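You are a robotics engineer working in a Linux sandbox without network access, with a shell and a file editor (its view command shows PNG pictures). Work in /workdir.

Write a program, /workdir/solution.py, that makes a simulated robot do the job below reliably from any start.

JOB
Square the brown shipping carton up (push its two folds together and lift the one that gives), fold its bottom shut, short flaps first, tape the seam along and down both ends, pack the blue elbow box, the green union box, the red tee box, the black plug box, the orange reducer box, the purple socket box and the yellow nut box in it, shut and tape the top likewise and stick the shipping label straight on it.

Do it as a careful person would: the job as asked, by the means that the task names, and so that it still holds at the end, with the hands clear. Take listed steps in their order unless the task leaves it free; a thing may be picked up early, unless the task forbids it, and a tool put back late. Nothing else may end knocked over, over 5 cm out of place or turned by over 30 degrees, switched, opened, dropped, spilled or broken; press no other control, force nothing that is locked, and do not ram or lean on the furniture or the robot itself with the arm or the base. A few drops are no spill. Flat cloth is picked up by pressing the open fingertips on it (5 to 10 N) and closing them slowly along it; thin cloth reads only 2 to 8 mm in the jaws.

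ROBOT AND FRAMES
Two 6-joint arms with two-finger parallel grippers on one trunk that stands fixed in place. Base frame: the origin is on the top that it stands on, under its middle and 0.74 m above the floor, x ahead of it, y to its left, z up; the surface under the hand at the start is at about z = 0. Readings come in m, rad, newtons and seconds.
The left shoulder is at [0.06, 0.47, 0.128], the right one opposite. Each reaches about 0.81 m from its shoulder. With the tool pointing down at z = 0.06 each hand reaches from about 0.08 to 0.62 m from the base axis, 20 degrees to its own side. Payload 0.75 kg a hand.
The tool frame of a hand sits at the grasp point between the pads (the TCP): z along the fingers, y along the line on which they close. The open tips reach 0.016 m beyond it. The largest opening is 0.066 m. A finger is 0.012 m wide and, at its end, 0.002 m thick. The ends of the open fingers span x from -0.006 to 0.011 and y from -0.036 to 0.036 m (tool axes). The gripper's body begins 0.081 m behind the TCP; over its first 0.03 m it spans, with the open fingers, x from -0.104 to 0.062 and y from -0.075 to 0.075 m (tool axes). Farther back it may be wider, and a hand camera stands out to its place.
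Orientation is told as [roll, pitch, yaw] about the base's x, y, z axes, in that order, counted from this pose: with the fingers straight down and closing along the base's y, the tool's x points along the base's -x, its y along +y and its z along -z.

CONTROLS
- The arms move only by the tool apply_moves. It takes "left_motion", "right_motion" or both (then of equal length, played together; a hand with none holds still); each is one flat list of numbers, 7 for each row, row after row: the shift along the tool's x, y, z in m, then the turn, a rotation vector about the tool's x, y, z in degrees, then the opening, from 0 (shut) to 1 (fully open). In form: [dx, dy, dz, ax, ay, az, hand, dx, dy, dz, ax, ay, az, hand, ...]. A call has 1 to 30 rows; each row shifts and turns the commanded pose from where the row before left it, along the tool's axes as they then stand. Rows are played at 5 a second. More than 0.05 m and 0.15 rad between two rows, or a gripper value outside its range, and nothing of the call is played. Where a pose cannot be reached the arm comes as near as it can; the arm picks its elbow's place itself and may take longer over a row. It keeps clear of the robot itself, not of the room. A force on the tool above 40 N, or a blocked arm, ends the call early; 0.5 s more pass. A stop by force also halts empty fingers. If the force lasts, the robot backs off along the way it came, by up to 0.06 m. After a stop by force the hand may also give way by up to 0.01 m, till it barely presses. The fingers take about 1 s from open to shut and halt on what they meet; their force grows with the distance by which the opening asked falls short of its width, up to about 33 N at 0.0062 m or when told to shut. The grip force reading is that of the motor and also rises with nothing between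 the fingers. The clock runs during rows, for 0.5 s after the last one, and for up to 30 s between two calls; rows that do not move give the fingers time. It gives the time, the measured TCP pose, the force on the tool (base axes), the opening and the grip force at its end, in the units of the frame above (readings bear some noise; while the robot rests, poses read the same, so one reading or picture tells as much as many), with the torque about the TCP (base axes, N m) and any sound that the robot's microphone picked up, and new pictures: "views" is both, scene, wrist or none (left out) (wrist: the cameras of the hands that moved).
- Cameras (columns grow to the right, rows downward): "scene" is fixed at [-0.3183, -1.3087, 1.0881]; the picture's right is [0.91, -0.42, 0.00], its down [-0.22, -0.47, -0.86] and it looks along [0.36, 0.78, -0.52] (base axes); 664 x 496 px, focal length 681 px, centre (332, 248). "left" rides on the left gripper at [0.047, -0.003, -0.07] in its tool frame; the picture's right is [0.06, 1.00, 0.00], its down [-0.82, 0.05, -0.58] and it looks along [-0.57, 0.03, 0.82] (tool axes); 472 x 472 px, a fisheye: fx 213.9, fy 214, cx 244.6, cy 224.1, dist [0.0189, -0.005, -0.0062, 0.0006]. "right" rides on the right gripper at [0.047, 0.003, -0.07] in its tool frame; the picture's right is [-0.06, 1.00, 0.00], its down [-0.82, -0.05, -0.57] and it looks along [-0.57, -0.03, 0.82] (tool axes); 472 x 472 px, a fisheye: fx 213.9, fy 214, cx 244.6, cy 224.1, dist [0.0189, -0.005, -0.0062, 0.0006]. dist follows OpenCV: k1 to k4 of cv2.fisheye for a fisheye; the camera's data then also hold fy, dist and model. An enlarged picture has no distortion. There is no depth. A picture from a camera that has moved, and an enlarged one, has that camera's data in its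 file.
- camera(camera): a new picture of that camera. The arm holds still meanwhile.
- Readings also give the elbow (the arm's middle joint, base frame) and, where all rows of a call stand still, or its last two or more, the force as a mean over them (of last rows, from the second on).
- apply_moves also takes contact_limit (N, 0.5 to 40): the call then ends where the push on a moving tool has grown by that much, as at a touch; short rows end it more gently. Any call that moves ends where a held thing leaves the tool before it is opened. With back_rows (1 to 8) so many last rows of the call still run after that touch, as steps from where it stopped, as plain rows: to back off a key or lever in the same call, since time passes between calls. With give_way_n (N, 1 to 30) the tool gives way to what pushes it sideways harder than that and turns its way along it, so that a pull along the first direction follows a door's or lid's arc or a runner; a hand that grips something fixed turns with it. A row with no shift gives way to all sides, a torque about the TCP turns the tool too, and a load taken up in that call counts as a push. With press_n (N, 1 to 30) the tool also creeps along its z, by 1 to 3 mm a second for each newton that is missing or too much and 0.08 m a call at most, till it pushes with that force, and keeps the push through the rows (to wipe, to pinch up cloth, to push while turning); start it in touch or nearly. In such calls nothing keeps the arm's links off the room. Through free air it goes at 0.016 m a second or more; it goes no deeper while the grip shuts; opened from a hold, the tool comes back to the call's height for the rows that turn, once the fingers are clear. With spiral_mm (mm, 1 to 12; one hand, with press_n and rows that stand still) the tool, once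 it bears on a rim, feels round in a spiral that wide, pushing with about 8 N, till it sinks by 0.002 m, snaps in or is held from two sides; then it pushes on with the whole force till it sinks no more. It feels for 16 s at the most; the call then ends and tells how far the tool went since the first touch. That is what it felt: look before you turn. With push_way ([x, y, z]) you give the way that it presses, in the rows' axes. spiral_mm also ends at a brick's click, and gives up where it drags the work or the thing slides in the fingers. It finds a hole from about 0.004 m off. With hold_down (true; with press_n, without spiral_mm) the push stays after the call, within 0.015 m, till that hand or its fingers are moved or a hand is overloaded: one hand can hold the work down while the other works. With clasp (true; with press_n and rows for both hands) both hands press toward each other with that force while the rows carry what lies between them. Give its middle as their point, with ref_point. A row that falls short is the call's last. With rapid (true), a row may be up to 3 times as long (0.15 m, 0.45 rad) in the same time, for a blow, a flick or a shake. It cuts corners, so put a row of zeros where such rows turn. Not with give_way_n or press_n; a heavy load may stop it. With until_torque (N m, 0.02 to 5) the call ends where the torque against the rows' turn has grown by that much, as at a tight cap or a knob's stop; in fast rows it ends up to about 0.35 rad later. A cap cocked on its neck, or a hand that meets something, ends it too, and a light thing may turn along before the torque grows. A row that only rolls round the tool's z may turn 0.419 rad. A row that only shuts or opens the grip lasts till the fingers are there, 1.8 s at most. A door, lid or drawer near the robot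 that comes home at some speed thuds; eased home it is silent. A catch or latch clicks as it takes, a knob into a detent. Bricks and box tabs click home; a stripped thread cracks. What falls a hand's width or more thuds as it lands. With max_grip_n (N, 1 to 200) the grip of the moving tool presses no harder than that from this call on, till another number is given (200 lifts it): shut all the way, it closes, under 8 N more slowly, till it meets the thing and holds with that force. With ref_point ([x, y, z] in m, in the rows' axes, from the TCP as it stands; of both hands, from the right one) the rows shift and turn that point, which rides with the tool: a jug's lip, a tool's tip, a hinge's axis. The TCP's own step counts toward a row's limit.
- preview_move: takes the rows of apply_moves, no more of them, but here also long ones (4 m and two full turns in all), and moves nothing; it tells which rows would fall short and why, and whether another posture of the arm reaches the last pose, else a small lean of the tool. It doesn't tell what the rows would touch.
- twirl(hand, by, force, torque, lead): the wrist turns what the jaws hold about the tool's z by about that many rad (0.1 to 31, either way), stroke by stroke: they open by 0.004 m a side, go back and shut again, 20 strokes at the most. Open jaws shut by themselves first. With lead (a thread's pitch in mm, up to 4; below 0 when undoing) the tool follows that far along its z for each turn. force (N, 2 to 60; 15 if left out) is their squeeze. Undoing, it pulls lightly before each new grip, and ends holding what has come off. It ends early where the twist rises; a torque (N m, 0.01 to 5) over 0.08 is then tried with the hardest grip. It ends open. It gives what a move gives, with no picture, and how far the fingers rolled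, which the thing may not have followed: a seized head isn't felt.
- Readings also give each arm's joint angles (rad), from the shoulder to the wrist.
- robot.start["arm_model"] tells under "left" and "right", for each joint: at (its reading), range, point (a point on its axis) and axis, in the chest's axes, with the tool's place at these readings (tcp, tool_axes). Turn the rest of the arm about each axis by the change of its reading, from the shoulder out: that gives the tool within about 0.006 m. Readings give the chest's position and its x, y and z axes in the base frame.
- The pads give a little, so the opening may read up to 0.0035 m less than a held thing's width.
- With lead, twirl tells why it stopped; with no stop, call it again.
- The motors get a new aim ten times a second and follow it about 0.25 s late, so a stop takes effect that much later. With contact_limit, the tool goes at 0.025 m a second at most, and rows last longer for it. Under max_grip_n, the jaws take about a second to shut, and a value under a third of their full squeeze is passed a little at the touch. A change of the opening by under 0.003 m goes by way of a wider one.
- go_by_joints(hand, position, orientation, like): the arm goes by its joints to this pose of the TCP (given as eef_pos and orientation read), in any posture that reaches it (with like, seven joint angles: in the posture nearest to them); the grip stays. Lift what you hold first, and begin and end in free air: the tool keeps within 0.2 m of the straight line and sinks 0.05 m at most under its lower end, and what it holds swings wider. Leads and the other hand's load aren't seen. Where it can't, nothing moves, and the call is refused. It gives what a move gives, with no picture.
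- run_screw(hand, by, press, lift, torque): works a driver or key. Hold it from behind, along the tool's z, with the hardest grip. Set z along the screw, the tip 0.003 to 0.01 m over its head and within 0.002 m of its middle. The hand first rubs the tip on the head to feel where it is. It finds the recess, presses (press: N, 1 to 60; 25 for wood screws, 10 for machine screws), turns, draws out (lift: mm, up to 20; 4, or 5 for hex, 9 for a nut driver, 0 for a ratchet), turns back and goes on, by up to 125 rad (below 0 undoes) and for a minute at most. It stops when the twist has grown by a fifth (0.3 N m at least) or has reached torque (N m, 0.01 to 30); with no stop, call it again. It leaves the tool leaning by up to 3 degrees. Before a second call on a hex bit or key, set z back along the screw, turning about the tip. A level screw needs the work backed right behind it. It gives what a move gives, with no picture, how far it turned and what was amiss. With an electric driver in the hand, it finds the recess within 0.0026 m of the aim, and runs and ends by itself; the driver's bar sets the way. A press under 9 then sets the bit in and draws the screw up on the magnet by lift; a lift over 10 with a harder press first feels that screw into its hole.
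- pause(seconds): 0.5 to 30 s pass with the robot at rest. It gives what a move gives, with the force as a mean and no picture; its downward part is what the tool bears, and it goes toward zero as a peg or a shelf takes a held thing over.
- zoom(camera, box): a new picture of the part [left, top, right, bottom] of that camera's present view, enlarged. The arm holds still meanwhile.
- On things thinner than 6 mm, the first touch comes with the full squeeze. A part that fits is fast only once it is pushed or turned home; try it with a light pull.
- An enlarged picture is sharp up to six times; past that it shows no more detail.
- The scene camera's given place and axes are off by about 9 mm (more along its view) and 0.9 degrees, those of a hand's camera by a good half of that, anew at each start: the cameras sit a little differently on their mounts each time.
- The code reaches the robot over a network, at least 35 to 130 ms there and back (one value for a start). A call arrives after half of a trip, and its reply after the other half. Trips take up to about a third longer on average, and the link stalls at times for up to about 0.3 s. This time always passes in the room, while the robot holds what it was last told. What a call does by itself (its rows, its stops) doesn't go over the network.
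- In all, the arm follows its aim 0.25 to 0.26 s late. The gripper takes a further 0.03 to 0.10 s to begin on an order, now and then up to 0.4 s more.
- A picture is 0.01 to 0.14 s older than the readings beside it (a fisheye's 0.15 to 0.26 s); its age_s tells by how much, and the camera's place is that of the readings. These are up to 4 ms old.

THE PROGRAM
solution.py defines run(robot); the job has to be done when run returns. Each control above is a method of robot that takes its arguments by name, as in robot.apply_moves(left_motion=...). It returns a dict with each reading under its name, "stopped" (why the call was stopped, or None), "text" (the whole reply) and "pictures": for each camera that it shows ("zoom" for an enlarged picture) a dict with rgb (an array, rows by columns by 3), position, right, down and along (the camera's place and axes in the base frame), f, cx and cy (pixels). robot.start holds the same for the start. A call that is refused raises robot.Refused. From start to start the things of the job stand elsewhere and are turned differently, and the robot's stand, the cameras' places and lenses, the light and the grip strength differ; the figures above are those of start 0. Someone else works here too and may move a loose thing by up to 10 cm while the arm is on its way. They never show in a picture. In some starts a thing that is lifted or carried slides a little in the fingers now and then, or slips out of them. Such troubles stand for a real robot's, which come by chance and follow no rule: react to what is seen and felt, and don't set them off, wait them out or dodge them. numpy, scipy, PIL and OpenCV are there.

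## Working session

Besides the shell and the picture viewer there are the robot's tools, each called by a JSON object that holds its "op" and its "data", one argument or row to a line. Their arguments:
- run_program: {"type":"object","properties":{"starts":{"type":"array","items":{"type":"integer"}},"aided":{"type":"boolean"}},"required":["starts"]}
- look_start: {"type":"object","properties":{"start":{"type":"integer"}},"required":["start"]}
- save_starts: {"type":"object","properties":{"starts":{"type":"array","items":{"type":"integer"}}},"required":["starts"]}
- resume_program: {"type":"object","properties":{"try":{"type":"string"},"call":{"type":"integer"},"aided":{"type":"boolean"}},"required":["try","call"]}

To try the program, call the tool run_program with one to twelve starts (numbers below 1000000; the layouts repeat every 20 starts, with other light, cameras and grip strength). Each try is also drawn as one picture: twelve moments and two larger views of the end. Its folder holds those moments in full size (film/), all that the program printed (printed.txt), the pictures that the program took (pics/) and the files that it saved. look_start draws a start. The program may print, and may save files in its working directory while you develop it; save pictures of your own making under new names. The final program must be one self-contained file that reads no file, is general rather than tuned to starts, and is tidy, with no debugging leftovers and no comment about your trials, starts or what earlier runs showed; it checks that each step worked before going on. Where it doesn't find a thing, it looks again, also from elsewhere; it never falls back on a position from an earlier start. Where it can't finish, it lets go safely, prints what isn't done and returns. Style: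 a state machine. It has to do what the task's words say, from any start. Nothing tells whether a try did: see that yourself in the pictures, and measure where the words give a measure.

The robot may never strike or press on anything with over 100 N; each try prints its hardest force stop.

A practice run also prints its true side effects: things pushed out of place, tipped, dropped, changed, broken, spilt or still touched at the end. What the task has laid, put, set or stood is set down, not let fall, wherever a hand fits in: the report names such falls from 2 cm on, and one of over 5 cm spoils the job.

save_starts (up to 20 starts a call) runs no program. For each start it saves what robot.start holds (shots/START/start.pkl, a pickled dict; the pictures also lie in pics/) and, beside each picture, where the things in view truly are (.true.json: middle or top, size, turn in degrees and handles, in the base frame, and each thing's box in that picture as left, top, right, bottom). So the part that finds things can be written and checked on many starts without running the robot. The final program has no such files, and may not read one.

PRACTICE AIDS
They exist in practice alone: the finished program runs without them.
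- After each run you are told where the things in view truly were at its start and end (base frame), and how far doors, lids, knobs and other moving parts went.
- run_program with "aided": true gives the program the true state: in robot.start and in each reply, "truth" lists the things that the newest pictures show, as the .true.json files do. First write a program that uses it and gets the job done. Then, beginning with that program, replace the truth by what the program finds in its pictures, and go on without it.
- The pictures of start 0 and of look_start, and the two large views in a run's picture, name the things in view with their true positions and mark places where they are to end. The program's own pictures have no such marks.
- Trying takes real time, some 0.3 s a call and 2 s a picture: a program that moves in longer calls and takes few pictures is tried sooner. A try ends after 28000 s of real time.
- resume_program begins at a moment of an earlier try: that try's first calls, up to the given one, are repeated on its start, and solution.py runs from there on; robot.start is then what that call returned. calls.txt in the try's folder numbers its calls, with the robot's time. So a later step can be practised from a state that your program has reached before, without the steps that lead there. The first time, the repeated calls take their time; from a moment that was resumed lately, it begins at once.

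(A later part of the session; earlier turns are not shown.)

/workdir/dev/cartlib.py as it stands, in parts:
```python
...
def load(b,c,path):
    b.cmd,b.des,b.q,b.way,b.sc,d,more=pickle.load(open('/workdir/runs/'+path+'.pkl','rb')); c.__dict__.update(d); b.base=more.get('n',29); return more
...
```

```bash
cd /workdir && for f in a1 a2 a3 mock mont top; do echo "## $f"; cat dev/$f.py; done; cat dev/l.sh dev/v.sh; ls shots/4 shots/4/pics; ls runs | tail -20; which gcc g++ cc; python3 -c "import numba" 
```

```text
## a1
import sys; sys.path.insert(0,'/workdir/dev')
from base import *
def torques(h,q):
    p,R,pts,ax=fk(h,q,True); S,E,W=pts[0],pts[2],pts[3]
    ms=[(0.8,(S+E)/2,1),(0.7,(E+W)/2,2),(0.9,W+R@np.array([-0.01,0,0.08]),5)]
    return np.array([sum(np.cross(c-pts[j],[0,0,-9.81*m])@ax[j] for m,c,l in ms if l>=j) for j in range(6)])
for j in range(6):
  for sg in (1,-1):
    X=[];Y=[]
    for st in (12,7,14):
        log,pics,tr=pickle.load(open(f'/workdir/runs/005_start{st}/cal.pkl','rb'))
        for h,q0,q1,r in log:
            if (q1[j]-q0[j])*sg<0.045: continue
            qm=q_read(h,r[h+'_joint angles']); t=torques(h,q1)
            X.append([1,t[j] if j in(1,2) else abs(t[j])]); Y.append(qm[j]-q1[j])
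    X=np.array(X);Y=np.array(Y)*1000; w=np.ones(len(Y))
    for it in range(10):
        c=np.linalg.lstsq(X*w[:,None],Y*w,rcond=None)[0]; e=Y-X@c; w=1/np.sqrt(1+(e/3)**2)
    print(j,sg,c.round(2),'tau range',X[:,1].min().round(2),X[:,1].max().round(2),'mad %.1f'%np.median(abs(e)),'med',np.median(Y).round(1))
## a2
import sys; sys.path.insert(0,'/workdir/dev')
from base import *
from mont import mont
from scipy.optimize import least_squares
from scipy.ndimage import map_coordinates, gaussian_filter
def segs(tr):
    T={t['name']:t for t in tr}; c=T['brown shipping carton']; R=Rz(c['yaw']*D); o=np.array([*c['centre'][:2],0])
    S=[]
    def poly(P,closed=True):
        for i in range(len(P)): S.append((P[i],P[(i+1)%len(P)],np.mean(P,0)))
    poly([o+R@np.array(p) for p in [(-0.11,-0.124,0.006),(0.26,-0.124,0.009),(0.26,0.124,0.009),(-0.11,0.124,0.006)]])
    B=[]
    for n,t in T.items():
        if n.endswith('box'):
            B.append(np.array([np.array(t['centre'])+Rz(t['yaw']*D)@(np.array([i,j,k])*[0.03,0.021,0.018]) for i in(-1,1) for j in(-1,1) for k in (-1,1)]))
    return S,B
def moved(c,x):
    d=dict(c); R=rv(x[:3]); d['position']=c['position']+x[3:6]
    for k in('right','down','along'): d[k]=R@c[k]
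    return d
def samples(c,S,B):
    P=[];Tn=[];Cn=[]
    S=list(S)
    for b in B:
        uv=project(c,b); hull=cv2.convexHull(uv.astype('f4'),returnPoints=False)[:,0]
        for i in range(len(hull)): S.append((b[hull[i]],b[hull[(i+1)%len(hull)]],b.mean(0)))
    for a,b,m in S:
        n=max(2,int(np.linalg.norm(b-a)/0.012))
        for t in (np.arange(n)+0.5)/n: P.append(a+(b-a)*t); Tn.append(unit(b-a)); Cn.append(m)
    return np.array(P),np.array(Tn),np.array(Cn)
def fit(c,S,B):
    rgb=c['rgb'].astype('f4'); sat=(rgb.max(2)-rgb.min(2))
    rb=np.abs(rgb[...,0]-rgb[...,2]-np.median((rgb[...,0]-rgb[...,2])[rgb.min(2)>130]))
    f=gaussian_filter(rb,0.7); val=cv2.erode((rgb.max(2)>60).astype('u1'),np.ones((5,5)))
    x=np.zeros(6)
    for w in (25,20,12,8,5,3,3):
        d=moved(c,x); P,Tn,Cn=samples(d,S,B); u=project(d,P); t=project(d,P+Tn*0.001)-u; t/=np.linalg.norm(t,axis=1)[:,None]; n=np.c_[t[:,1],-t[:,0]]
        n*=np.sign(((u-project(d,Cn))*n).sum(1))[:,None]
        s=np.arange(-w,w+.01,0.25); q=u[:,None]+n[:,None]*s[None,:,None]-0.5
        pr=map_coordinates(f,[q[...,1],q[...,0]],order=1); ok=map_coordinates(val,[q[...,1],q[...,0]],order=0)
        g=-np.gradient(pr,axis=1)*4*ok; k=g.argmax(1); good=(g.max(1)>7)&(k>0)&(k<len(s)-1)
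        tg=u+n*s[k][:,None]
        r=least_squares(lambda y:np.r_[((project(moved(c,y),P[good])-tg[good])*n[good]).sum(1),y[3:]*30],x,loss='cauchy',f_scale=max(0.5,w/5),x_scale=[1,1,1,.3,.3,.3]); x=r.x
    return x,np.median(np.abs(r.fun)),good.sum(),np.linalg.inv(r.jac.T@r.jac)*0.25
if __name__=='__main__':
    res={};ims=[]
    for st in (12,7,14):
        log,pics,tr=pickle.load(open(f'/workdir/runs/005_start{st}/cal.pkl','rb')); S,B=segs(tr); res[st]=[]
        for i,(h,r,c) in enumerate(pics):
            x,e,n,cov=fit(c,S,B); res[st].append((h,r,{k:v for k,v in c.items() if k!='rgb'},x,e,n,cov))
            p=np.array(r[h+'_eef_pos']); tcp=c['position']+x[3:]+rv(x[:3])@(p-c['position'])-p
            R=rpy2R(r[h+'_orientation'])
            if st==12: print(st,h[0],'rot(tool)',np.degrees(R.T@x[:3]).round(1),'rot',np.degrees(x[:3]).round(1),'tcp',(tcp*1000).round(),'e %.2f'%e,n,'sd',(np.sqrt(np.diag(cov))[3:]*1000).round(1))
            if st==12 and i%5==0:
                im=c['rgb'].copy()
                for cc,col in((c,(255,0,0)),(moved(c,x),(0,255,0))):
                    for u in project(cc,samples(cc,S,B)[0]): cv2.circle(im,(int(u[0]),int(u[1])),1,col,-1)
                ims.append(im)
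    mont(ims,'/workdir/tmp/m1.png',3,1.0); pickle.dump(res,open('/workdir/tmp/pnp.pkl','wb'))
## a3
import sys; sys.path.insert(0,'/workdir/dev')
from base import *
from scipy.optimize import least_squares
res=pickle.load(open('/workdir/tmp/pnp.pkl','rb'))
def torques(h,q):
    p,R,pts,ax=fk(h,q,True); S,E,W=pts[0],pts[2],pts[3]
    ms=[(0.8,(S+E)/2,1),(0.7,(E+W)/2,2),(0.9,W+R@np.array([-0.01,0,0.08]),5)]
    return np.array([sum(np.cross(c-pts[j],[0,0,-9.81*m])@ax[j] for m,c,l in ms if l>=j) for j in range(6)])
def build(h,r,c,x):
    q=q_read(h,r[h+'_joint angles']); p,R=np.array(r[h+'_eef_pos']),rpy2R(r[h+'_orientation']); q=ik(h,p,R,q)
    Rc=np.c_[c['right'],c['down'],c['along']]
    return dict(h=h,q=q,tau=torques(h,q),mp=R.T@(c['position']-p),mR=R.T@Rc,P=c['position']+x[3:],Rc=rv(x[:3])@Rc)
for mode in ('off','off+base','off+flex'):
  print(mode)
  for st in res:
    for H in SIDE:
        L=[build(h,r,c,x) for h,r,c,x,e,n,cov in res[st] if h==H and n>70]
        def f(y,prior=True):
            o=[]
            for d in L:
                q=d['q']+y[:6]
                if 'flex' in mode: q=q+y[12:18]*np.tanh(d['tau']/0.05)
                p,R=fk(H,q)
                if 'base' in mode: Rb=rv(y[12:15]); p=shoulder(H)+Rb@(p-shoulder(H))+y[15:18]*0.3; R=Rb@R
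                P=p+R@(d['mp']+y[6:9]); Rc=R@rv(y[9:12])@d['mR']
                o+= [*((P-d['P'])/0.004),*(rlog(Rc@d['Rc'].T)/0.012)]
            return np.r_[o,y[:6]/0.06,y[6:9]/0.004,y[9:12]/0.01,y[12:]/0.04] if prior else np.array(o).reshape(-1,6)
        r=least_squares(f,np.zeros(18),loss='cauchy',f_scale=1.5); y=r.x; e=f(y,False)
        print(st,H[0],len(L),'off',np.degrees(y[:6]).round(1),'mount',(y[6:9]*1000).round(),np.degrees(y[9:12]).round(1),'x',np.degrees(y[12:]).round(1) if mode!='off' else '','res mm %.1f deg %.2f'%(np.median(np.linalg.norm(e[:,:3],axis=1))*4,np.median(np.linalg.norm(e[:,3:],axis=1))*0.69))
## mock
import pickle,sys,os
os.chdir('/workdir/tmp')
src=open('/workdir/solution.py').read(); exec(src)
class Mock:
    def __init__(s):
        s.start=pickle.load(open('/workdir/shots/4/start.pkl','rb')); s.s=dict(s.start); s.s['truth']=[]; s.s['stopped']=None; s.s['text']=''; s._n=0
    def set(s,h,p,R,like=None):
        q=ik(h,p,R,q_read(h,like or s.s[h+'_joint angles'])); s.s[h+'_eef_pos']=list(p); s.s[h+'_orientation']=list(R2rpy(R)); s.s[h+'_joint angles']=q_write(h,q)
    def apply_moves(s,**k):
        for h in SIDE:
            m=k.get(h+'_motion')
            for r in np.reshape(m or [],(-1,7)):
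                p,R=np.array(s.s[h+'_eef_pos']),rpy2R(s.s[h+'_orientation']); s.set(h,p+R@r[:3],R@rv(r[3:6]*D))
        s._n+=1; return dict(s.s)
    def go_by_joints(s,hand,position,orientation,like): s.set(hand,np.array(position),rpy2R(orientation),like); return dict(s.s)
    def camera(s,**k): return dict(s.s,pictures=s.start["pictures"])
    pause=camera
    def zoom(s,**k): return {"pictures":{"zoom":None}}
def standing(b,m,az,a=90,up=-1):
    c=Carton(b); u=aim(az,0); v=Z*up; c.R=np.column_stack([u,v,np.cross(u,v)]); c.a=a*D; c.p=np.zeros(3); c.p=np.array(m)-c.mid(); return c
Carton.true=lambda s,look=None:s
Carton.log=lambda s,*a:None
Bot2.say=lambda s,*a:print(*a)
## mont
import sys
from PIL import Image, ImageDraw
def mont(files,out,cols,scale=1.0,crop=None,labels=None):
    ims=[Image.open(f).convert('RGB') if isinstance(f,str) else Image.fromarray(f) for f in files]
    if crop: ims=[i.crop(crop) for i in ims]
    ims=[i.resize((int(i.width*scale),int(i.height*scale)),Image.LANCZOS) for i in ims]
    w=max(i.width for i in ims);h=max(i.height for i in ims)
    rows=(len(ims)+cols-1)//cols
    M=Image.new('RGB',(w*cols,h*rows))
    for k,i in enumerate(ims):
        d=ImageDraw.Draw(i)
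        t=labels[k] if labels else (files[k][-28:] if isinstance(files[k],str) else str(k))
        d.rectangle((0,0,6*len(t)+4,12),fill=(0,0,0)); d.text((2,0),t,fill=(255,255,0))
        M.paste(i,((k%cols)*w,(k//cols)*h))
    M.save(out)
if __name__=='__main__':
    mont(sys.argv[4:],sys.argv[1],int(sys.argv[2]),float(sys.argv[3]))
## top
import json,glob,numpy as np,cv2
S=420
tiles=[]
for s in range(20):
    T={}
    for f in glob.glob(f'shots/{s}/pics/*.true.json'):
        t=json.load(open(f)); t=t.get('things',t) if isinstance(t,dict) else t
        for x in t: T[x['name']]=x
    im=np.full((300,440,3),255,np.uint8)
    px=lambda p:(int(220-(p[1]-0.03)*S*0.9),int(280-p[0]*S*0.9))
    def rect(c,yaw,x0,x1,y0,y1,col,th=1):
        a=np.radians(yaw);R=np.array([[np.cos(a),-np.sin(a)],[np.sin(a),np.cos(a)]])
        P=[px(np.array(c[:2])+R@q) for q in ((x0,y0),(x1,y0),(x1,y1),(x0,y1))]
        cv2.polylines(im,[np.array(P)],True,col,th)
    for x in (0.2,0.4,0.6): cv2.line(im,px((x,.6)),px((x,-.6)),(225,225,225))
    for y in (-.4,-.2,0,.2,.4): cv2.line(im,px((0,y)),px((.7,y)),(225,225,225))
    cv2.circle(im,px((0,0)),15,(0,0,0)); cv2.circle(im,px((0.06,.47)),30,(0,0,0)); cv2.circle(im,px((0.06,-.47)),30,(0,0,0))
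    for n,x in T.items():
        if n=='brown shipping carton': rect(x['centre'],x['yaw'],-.11,.26,-.127,.127,(0,100,160),2); rect(x['centre'],x['yaw'],-.11,.11,-.05,.05,(0,100,160))
        elif 'carton' in n or 'size' not in x: pass
        else: w,h=x['size'][:2]; rect(x['centre'],x['yaw'],-w/2,w/2,-h/2,h/2,(200,0,0) if 'box' in n else (0,0,200) if 'gun' in n else (0,140,0) if 'label' in n else (150,0,150))
    cv2.putText(im,str(s),(5,20),0,0.7,(0,0,0),2); cv2.rectangle(im,(0,0),(439,299),(0,0,0))
    tiles.append(im)
    if s==0: print(list(T))
cv2.imwrite('tmp/m1.png',np.vstack([np.hstack(tiles[i:i+4]) for i in range(0,20,4)]))
#!/bin/bash
# l.sh cols scale sedrange [glob]: last run's log + montage
R=$(ls -d /workdir/runs/* | sort -V | tail -1); basename $R; sed 's/array//g' $R/log.txt | cut -c1-${W:-190}; /workdir/dev/v.sh ${1:-4} ${2:-0.7} ${3:-1,20p} "$4" 2>/dev/null
#!/bin/bash
# usage: v.sh cols scale sedrange [glob] : montage of last run's pics + log
R=$(ls -d /workdir/runs/* | sort -V | tail -1)
python3 /workdir/dev/mont.py /workdir/tmp/m1.png $1 $2 $(ls $R/pics/${4:-*}.png | grep -v /000_ | sed -n "$3")
shots/4:
pics
start.pkl

shots/4/pics:
000_left.json
000_left.png
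000_left.true.json
000_right.json
000_right.png
000_right.true.json
000_scene.json
000_scene.png
000_scene.true.json
038_start4
039_start4
040_start4
041_start4
042_start4
043_start4
044_start4
045_start4
046_start4
047_start4
048_start4
049_start4
050_start4
051_start4
052_start4
053_start4
054_start4
055_start4
056_start4
057_start4which: no gcc in (/usr/local/sbin:/usr/local/bin:/usr/sbin:/usr/bin:/sbin:/bin)
which: no g++ in (/usr/local/sbin:/usr/local/bin:/usr/sbin:/usr/bin:/sbin:/bin)
which: no cc in (/usr/local/sbin:/usr/local/bin:/usr/sbin:/usr/bin:/sbin:/bin)
Traceback (most recent call last):
  File "<string>", line 1, in <module>
    import numba
ModuleNotFoundError: No module named 'numba'
```

```bash
cd /workdir && python3 dev/mont.py tmp/m1.png 4 0.75 $(for i in 0 1 2 3 4 5 6 7 8 9 10 11; do echo shots/$i/pics/000_scene.png; done); python3 - <<'E'
import pickle,numpy as np
np.set_printoptions(precision=2,suppress=True)
for i in range(20):
    s=pickle.load(open(f'shots/{i}/start.pkl','rb')); c=s['pictures']['scene']
    print(i,c['position'],c['along'],int(c['f']),c['rgb'].shape[:2],s['pictures']['left']['rgb'].shape[:2],int(s['pictures']['left']['f']),np.array(s['left_eef_pos']),np.array(s['right_eef_pos']))
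print(s.keys()); print({k:v for k,v in s['pictures']['left'].items() if k!='rgb'})
E
```

```text
0 [-0.32 -1.31  1.09] [ 0.36  0.78 -0.52] 681 (496, 664) (472, 472) 213 [0.39 0.44 0.29] [ 0.4  -0.47  0.28]
1 [-0.76 -1.53  1.21] [ 0.48  0.73 -0.49] 681 (496, 664) (472, 472) 213 [0.32 0.43 0.31] [0.29 0.   0.21]
2 [-0.01 -0.43  0.95] [ 0.33  0.53 -0.78] 613 (496, 664) (472, 472) 213 [0.3  0.32 0.29] [ 0.4  -0.47  0.2 ]
3 [ 0.04 -0.45  0.89] [ 0.19  0.57 -0.8 ] 479 (496, 664) (472, 472) 213 [0.37 0.39 0.28] [0.29 0.   0.21]
4 [-0.03 -0.62  0.89] [ 0.31  0.6  -0.74] 542 (496, 664) (472, 472) 213 [0.37 0.46 0.27] [ 0.4  -0.47  0.2 ]
5 [-0.16 -0.39  0.95] [ 0.46  0.46 -0.76] 681 (496, 664) (472, 472) 213 [0.32 0.38 0.29] [ 0.4  -0.47  0.2 ]
6 [0.03 0.03 1.1 ] [ 0.17  0.01 -0.99] 486 (496, 664) (472, 472) 213 [0.31 0.48 0.24] [ 0.4  -0.47  0.2 ]
7 [-0.19 -0.45  0.86] [ 0.46  0.52 -0.72] 654 (496, 664) (472, 472) 213 [0.28 0.31 0.32] [ 0.4  -0.47  0.2 ]
8 [-0.05  0.1   1.38] [ 0.27  0.03 -0.96] 681 (496, 664) (472, 472) 213 [0.32 0.45 0.29] [0.29 0.   0.21]
9 [-0.17 -0.81  1.12] [ 0.33  0.63 -0.7 ] 681 (496, 664) (472, 472) 213 [0.34 0.46 0.23] [ 0.4  -0.47  0.21]
10 [-0.18 -0.57  0.82] [ 0.5   0.56 -0.66] 561 (496, 664) (472, 472) 213 [0.36 0.39 0.23] [ 0.4  -0.47  0.2 ]
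11 [-0.1  -0.55  0.87] [ 0.37  0.61 -0.7 ] 667 (496, 664) (472, 472) 213 [0.3  0.29 0.32] [ 0.4  -0.47  0.21]
12 [-0.04 -0.52  0.89] [ 0.31  0.61 -0.73] 615 (496, 664) (472, 472) 213 [0.33 0.45 0.31] [ 0.4  -0.47  0.2 ]
13 [-0.34 -0.52  1.12] [ 0.45  0.51 -0.74] 681 (496, 664) (472, 472) 213 [0.36 0.38 0.32] [0.29 0.01 0.21]
14 [-0.11 -0.49  0.85] [ 0.41  0.59 -0.69] 677 (496, 664) (472, 472) 213 [0.28 0.43 0.32] [ 0.4  -0.47  0.2 ]
15 [-0.22 -0.46  1.16] [ 0.43  0.45 -0.78] 681 (496, 664) (472, 472) 213 [0.33 0.46 0.31] [0.29 0.   0.21]
16 [-0.   -0.57  0.91] [ 0.27  0.59 -0.76] 526 (496, 664) (472, 472) 213 [0.36 0.41 0.24] [ 0.4  -0.47  0.2 ]
17 [-0.48 -1.37  1.41] [ 0.39  0.7  -0.59] 681 (496, 664) (472, 472) 213 [0.31 0.38 0.29] [0.29 0.01 0.21]
18 [-0.03 -0.56  0.9 ] [ 0.27  0.58 -0.77] 537 (496, 664) (472, 472) 213 [0.35 0.37 0.31] [ 0.4  -0.47  0.2 ]
19 [-0.22 -0.49  0.9 ] [ 0.4   0.55 -0.74] 580 (496, 664) (472, 472) 213 [0.25 0.34 0.34] [ 0.4  -0.47  0.2 ]
dict_keys(['stopped', 'text', 'time_s', 'left_eef_pos', 'left_orientation', 'left_contact_force', 'left_ft_torque', 'left_width', 'left_grasp_force', 'left_joint angles', 'left_elbow', 'right_eef_pos', 'right_orientation', 'right_contact_force', 'right_ft_torque', 'right_width', 'right_grasp_force', 'right_joint angles', 'right_elbow', 'chest position', 'chest axes', 'pictures', 'arm_model'])
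{'position': array([0.2 , 0.33, 0.41]), 'right': array([-0.06,  1.  ,  0.01]), 'down': array([0.82, 0.04, 0.57]), 'along': array([ 0.57,  0.04, -0.82]), 'f': 213.9, 'cx': 244.6, 'cy': 224.1, 'fy': 214.0, 'dist': array([ 0.02, -0.01, -0.01,  0.  ]), 'model': 'fisheye', 'age_s': 0.237}
```

View /workdir/tmp/m1.png

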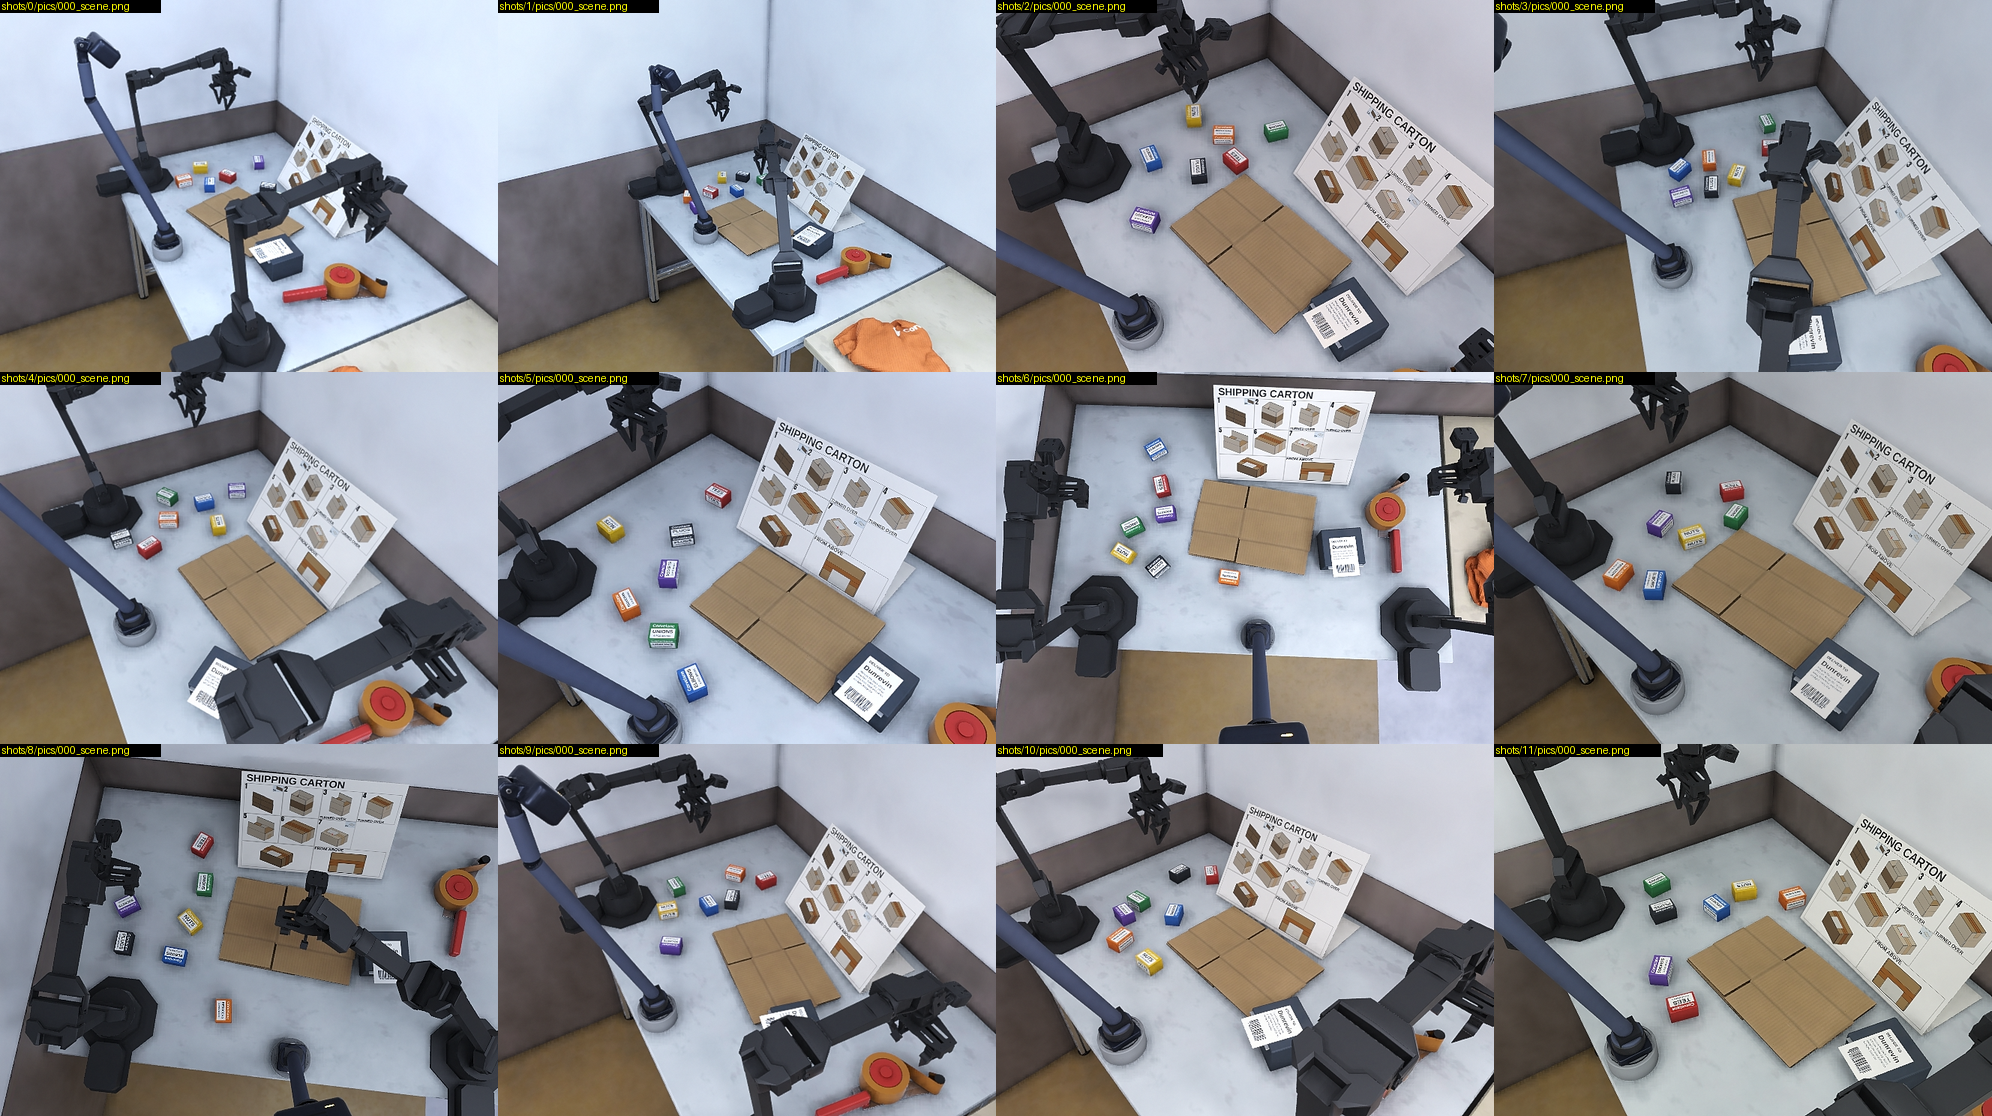

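```bash
cd /workdir && for r in runs/005_*; do echo $r; ls -l --time-style=full-iso $r | awk '{print $7,$9}' | tr '\n' ' '; echo; tail -1 $r/calls.txt | cut -c1-150; done; ls runs | head -12; ls -l --time-style=full-iso runs/005_start12/pics | awk '{print $7,$9}' | sed -n '2p;20p;$p'; ls -l --time-style=full-iso runs/005_start7/pics | awk '{print $7,$9}' | sed -n '2p;20p;$p'; nproc; free -g; cat shots/4/pics/000_scene.true.json | head -c 3000
```

```text
runs/005_start12
  16:06:25.272283615 cal.pkl 00:00:00.000000000 calls.txt 16:06:36.848284303 film 00:00:00.000000000 film.png 16:06:23.336075963 pics 16:02:48.296270717 printed.txt 16:02:47.585424819 solution.py 
171 179.7 s go_by_joints
runs/005_start14
  16:06:33.456284101 cal.pkl 00:00:00.000000000 calls.txt 16:06:45.268284803 film 00:00:00.000000000 film.png 16:06:31.170937101 pics 16:02:48.978970710 printed.txt 16:02:48.307726065 solution.py 
171 185.8 s go_by_joints
runs/005_start7
  16:06:26.824283707 cal.pkl 00:00:00.000000000 calls.txt 16:06:45.856284838 film 00:00:00.000000000 film.png 16:06:24.981641190 pics 16:02:50.204270830 printed.txt 16:02:49.546208544 solution.py 
171 182.8 s go_by_joints
002_start2
003_start2
004_start4
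005_start12
005_start14
005_start7
006_start4
007_start4
008_start4
009_start4
010_start4
011_start6
00:00:00.000000000 000_left.json
00:00:00.000000000 050_right.json
00:00:00.000000000 197_left.png
00:00:00.000000000 000_left.json
00:00:00.000000000 050_right.json
00:00:00.000000000 197_left.png
2
               total        used        free      shared  buff/cache   available
Mem:               3           0           3           0           0           3
Swap:              0           0           0
{"time_s": 0.0, "things": [{"name": "brown shipping carton", "centre": [0.308, 0.052, 0.002], "size": [0.22, 0.101, 0.004], "yaw": -83.0, "tilt": 0, "foot_top_z": [0.0, 0.004]}, {"name": "blue elbow box", "centre": [0.357, 0.365, 0.018], "size": [0.06, 0.042, 0.036], "yaw": 173.0, "tilt": 0, "foot_top_z": [0.0, 0.036], "box": [258, 161, 286, 187]}, {"name": "brown shipping carton inside", "top": [0.263, 0.047, 0.079], "size": [0.208, 0.138], "yaw": -83.0}, {"name": "green union box", "centre": [0.259, 0.45, 0.018], "size": [0.06, 0.042, 0.036], "yaw": -59.0, "tilt": 0, "foot_top_z": [0.0, 0.036], "box": [208, 153, 238, 180]}, {"name": "red tee box", "centre": [0.125, 0.249, 0.018], "size": [0.06, 0.042, 0.036], "yaw": -162.0, "tilt": 0, "foot_top_z": [0.0, 0.036], "box": [182, 218, 217, 251]}, {"name": "black plug box", "centre": [0.062, 0.328, 0.018], "size": [0.06, 0.042, 0.036], "yaw": -2.0, "tilt": 0, "foot_top_z": [0.0, 0.036], "box": [145, 207, 178, 237]}, {"name": "orange reducer box", "centre": [0.221, 0.338, 0.018], "size": [0.06, 0.042, 0.036], "yaw": -26.0, "tilt": 0, "foot_top_z": [0.0, 0.036], "box": [211, 186, 239, 209]}, {"name": "purple socket box", "centre": [0.484, 0.371, 0.018], "size": [0.06, 0.042, 0.036], "yaw": -23.0, "tilt": 0, "foot_top_z": [0.0, 0.036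], "box": [304, 147, 328, 169]}, {"name": "yellow nut box", "centre": [0.349, 0.243, 0.018], "size": [0.06, 0.042, 0.036], "yaw": 74.0, "tilt": 0, "foot_top_z": [0.0, 0.036], "box": [280, 189, 302, 219]}, {"name": "shipping label", "centre": [0.102, -0.268, 0.075], "size": [0.076, 0.114, 0.0], "yaw": -58.0, "tilt": 0, "foot_top_z": [0.075, 0.076], "box": [250, 381, 315, 463]}, {"name": "red tape gun", "centre": [0.375, -0.471, 0.029], "size": [0.307, 0.125, 0.058], "yaw": -7.0, "tilt": 0, "foot_top_z": [0.0, 0.058], "handles": [[0.28, -0.476, 0.029]], "box": [425, 410, 603, 496]}, {"name": "label feeder", "centre": [0.124, -0.254, 0.038], "size": [0.12, 0.118, 0.075], "yaw": -58.0, "tilt": 0, "foot_top_z": [0.0, 0.075], "box": [251, 365, 338, 431]}, {"name": "brown shipping carton right wall", "centre": [0.329, -0.132, 0.004], "moves": "turns", "axis": [-0.99, -0.12, 0.0], "pivot": [0.32, -0.057, 0.004], "now": 2.0, "shut_open": [90.0, 0.0], "box": [368, 341, 407, 366]}, {"name": "brown shipping carton right top flap", "centre": [0.413, -0.122, 0.004], "handles": [[0.443, -0.118, 0.004]], "moves": "turns", "axis": [0.12, -0.99, 0.03], "pivot": [0.375, -0.126, 0.004], "now": -0.0, "shut_open": [90.0, 0.0]}, {"name": "brown shipping carton right bottom flap", "centre": [0.245, -0.141, 0.004], "handles": [[0.212, -0.121, 0.004]], "moves": "turns", "axis": [-0.12, 0.99, -0.03], "pivot": [0.283, -0.137, 0.004], "now": -0.0, "shut_open": [90.0, 0.0], "box": [335, 365, 366, 385]}, {"name": "brown shipping carton back wall", "centre": [0.325, -0.097, 0.011], "moves": "turns", "axis": [-0.99, -0.12, 0.0], "pivot": [0.338, -0.206, 0.009], "now": 178.0, "shut_open": [90.0, 0.0], "box":
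```

```bash
cd /workdir && ls runs/005_start12/pics/*.png | sed -n '4,80p' | awk 'NR%8==1' > tmp/l.txt; python3 dev/mont.py tmp/m1.png 4 1.0 $(head -8 tmp/l.txt); cat dev/e3.py | head -30; cat runs/005_start12/solution.py | tail -32
```

```text
def run(robot):
    b=Bot(robot); T=b.truth(); c=T['brown shipping carton']
    rng=np.random.default_rng(int(c['centre'][0]*1000)); log=[]; pics=[]
    u=Rz(c['yaw']*D)@np.array([1.,0,0]); M=np.array(c['centre'])+0.075*u
    b.go(left=([0.3,0.47,0.3],),right=([0.3,-0.47,0.3],))
    for h in ('right','left'):
        s=SIDE[h]; n=0
        while n<14:
            p=np.array([rng.uniform(0.18,0.42),s*rng.uniform(0.0,0.25),rng.uniform(0.12,0.33)])
            R=rv([rng.uniform(-0.2,1.1)*-s,rng.uniform(-0.7,0.5),0])@Rz(rng.uniform(-2,2))@R0
            q=ik(h,p,R)
            if margin(q)<0.15 or abs(q[4])<0.4: continue
            cp=p+R@np.array([0.047,0,-0.07]); al=R@np.array([-0.57,0,0.82])
            if unit(M-cp)@al<0.85 or (p+R@np.array([-0.104,0,-0.1]))[2]<0.12 or (p+R@np.array([-0.104,0,-0.1]))[0]>0.48: continue
            try: b.jump(h,p,R,q)
            except robot.Refused as e: continue
            n+=1
            for k in range(3):
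                q0=ik(h,*b.cmd[h][:2],q)
                dq=rng.choice([-1,1],6)*rng.uniform(0.06,0.1,6)*[1,0.8,0.8,1,1,1]
                p1,R1=fk(h,q+dq*(0.5 if k%2 else -0.5) if k else q+dq)
                try: b.go(**{h:(p1,R1)})
                except RuntimeError: continue
                log.append((h,q0,ik(h,p1,R1,q),{k:v for k,v in b.last.items() if k not in('pictures','truth')}))
            r=robot.pause(seconds=0.5)
            pic=robot.camera(camera=h)['pictures'][h]
            pics.append((h,{k:v for k,v in r.items() if k not in('pictures','truth')},pic))
        b.jump(h,[0.3,0.47*s,0.3],R0)
    pickle.dump((log,pics,robot.start['truth']),open('cal.pkl','wb'))
    print(tag,'t=%.1f'%s.last['time_s'],c and (c['centre'],c['yaw'],c['tilt']),T.get('brown shipping carton inside',{}).get('top'),{n[22:].replace(' flap','').replace('bottom','B').replace('top','T').replace('wall','W'):t['now'] for n,t in T.items() if 'now' in t})
    return T
Bot.state=_state
def run(robot):
    b=Bot(robot); T=b.truth(); c=T['brown shipping carton']
    rng=np.random.default_rng(int(c['centre'][0]*1000)); log=[]; pics=[]
    u=Rz(c['yaw']*D)@np.array([1.,0,0]); M=np.array(c['centre'])+0.075*u
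    b.go(left=([0.3,0.47,0.3],),right=([0.3,-0.47,0.3],))
    for h in ('right','left'):
        s=SIDE[h]; n=0
        while n<14:
            p=np.array([rng.uniform(0.18,0.42),s*rng.uniform(0.0,0.25),rng.uniform(0.12,0.33)])
            R=rv([rng.uniform(-0.2,1.1)*-s,rng.uniform(-0.7,0.5),0])@Rz(rng.uniform(-2,2))@R0
            q=ik(h,p,R)
            if margin(q)<0.15 or abs(q[4])<0.4: continue
            cp=p+R@np.array([0.047,0,-0.07]); al=R@np.array([-0.57,0,0.82])
            if unit(M-cp)@al<0.85 or (p+R@np.array([-0.104,0,-0.1]))[2]<0.12 or (p+R@np.array([-0.104,0,-0.1]))[0]>0.48: continue
            try: b.jump(h,p,R,q)
            except robot.Refused as e: continue
            n+=1
            for k in range(3):
                q0=ik(h,*b.cmd[h][:2],q)
                dq=rng.choice([-1,1],6)*rng.uniform(0.06,0.1,6)*[1,0.8,0.8,1,1,1]
                p1,R1=fk(h,q+dq*(0.5 if k%2 else -0.5) if k else q+dq)
                try: b.go(**{h:(p1,R1)})
                except RuntimeError: continue
                log.append((h,q0,ik(h,p1,R1,q),{k:v for k,v in b.last.items() if k not in('pictures','truth')}))
            r=robot.pause(seconds=0.5)
            pic=robot.camera(camera=h)['pictures'][h]
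            pics.append((h,{k:v for k,v in r.items() if k not in('pictures','truth')},pic))
        b.jump(h,[0.3,0.47*s,0.3],R0)
    pickle.dump((log,pics,robot.start['truth']),open('cal.pkl','wb'))
```

View /workdir/tmp/m1.png

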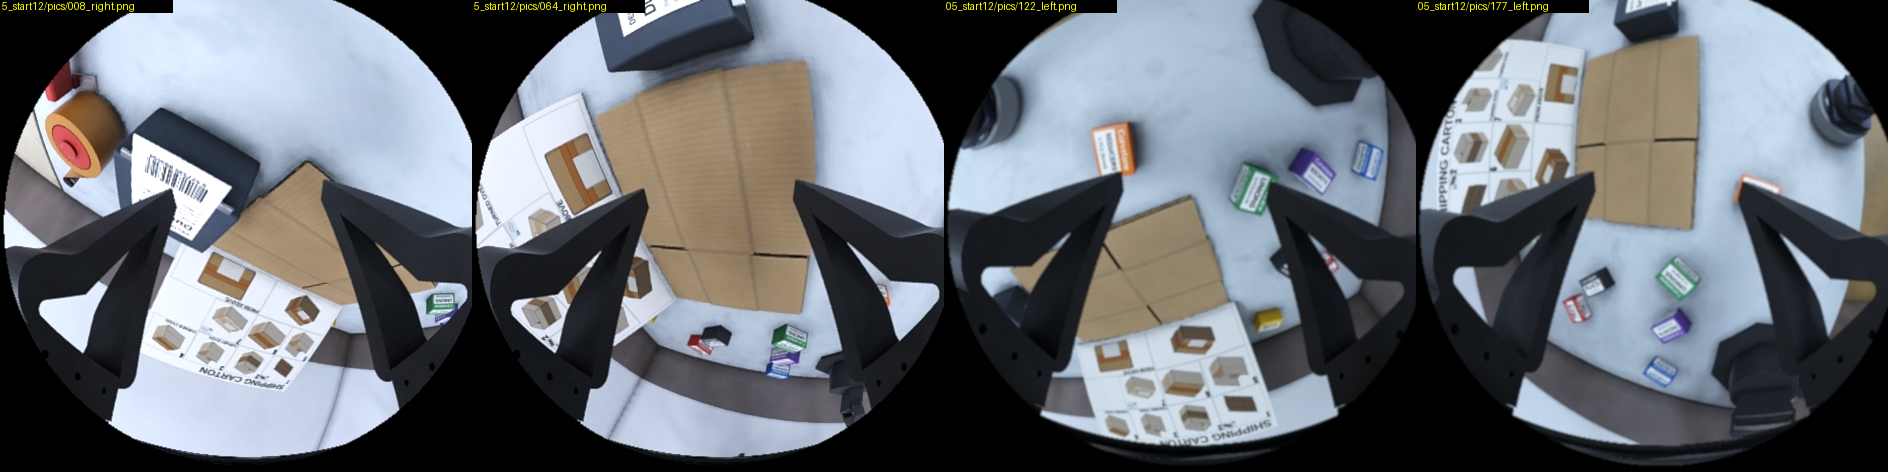

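```bash
cd /workdir && ls runs/049_start4/pics/*.png | wc -l; ls runs/046_start4/pics/ | grep png | tr '\n' ' '; echo;  ls runs/049_start4/pics/ | grep png | tr '\n' ' '; echo; ls runs/045_start4/pics/ | grep png | tr '\n' ' '; echo; ls runs/055_start4/pics/ | grep png | tr '\n' ' '; echo; ls runs/004_start4/pics runs/003_start2/pics runs/002_start2/pics | grep png | tr '\n' ' '
```

```text
11
113_scene.png 114_scene.png 134_left.png 135_zoom.png 140_zoom.png 141_scene.png 
185_scene.png 192_scene.png 194_left.png 202_scene.png 204_left.png 212_scene.png 214_left.png 222_scene.png 224_left.png 232_scene.png 234_left.png 
083_scene.png 084_scene.png 098_scene.png 104_zoom.png 112_scene.png 
144_scene.png 145_scene.png 152_left.png 153_zoom.png 154_right.png 156_left.png 157_zoom.png 158_right.png 160_left.png 161_zoom.png 163_left.png 164_zoom.png 166_left.png 167_zoom.png 169_left.png 170_zoom.png 172_left.png 173_zoom.png 174_right.png 
000_left.png 000_right.png 000_scene.png 001_zoom.png 002_zoom.png 004_right.png 005_zoom.png 000_left.png 000_right.png 000_scene.png 005_right.png 006_zoom.png 009_right.png 010_zoom.png 012_right.png 013_zoom.png 015_right.png 016_zoom.png 019_right.png 020_zoom.png 022_right.png 023_zoom.png 024_zoom.png 025_zoom.png 026_zoom.png 000_left.png 000_right.png 000_scene.png 015_zoom.png 018_scene.png 020_scene.png 022_scene.png 024_scene.png 026_scene.png 028_scene.png 030_scene.png 032_scene.png 034_scene.png 036_scene.png 
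```

```bash
cd /workdir && python3 dev/mont.py tmp/m1.png 4 0.9 runs/046_start4/pics/{114_scene,134_left,135_zoom,140_zoom}.png runs/049_start4/pics/{194_left,234_left}.png runs/055_start4/pics/{154_right,174_right}.png runs/003_start2/pics/{005_right,006_zoom,010_zoom,013_zoom}.png
```

```text
(no output)
```

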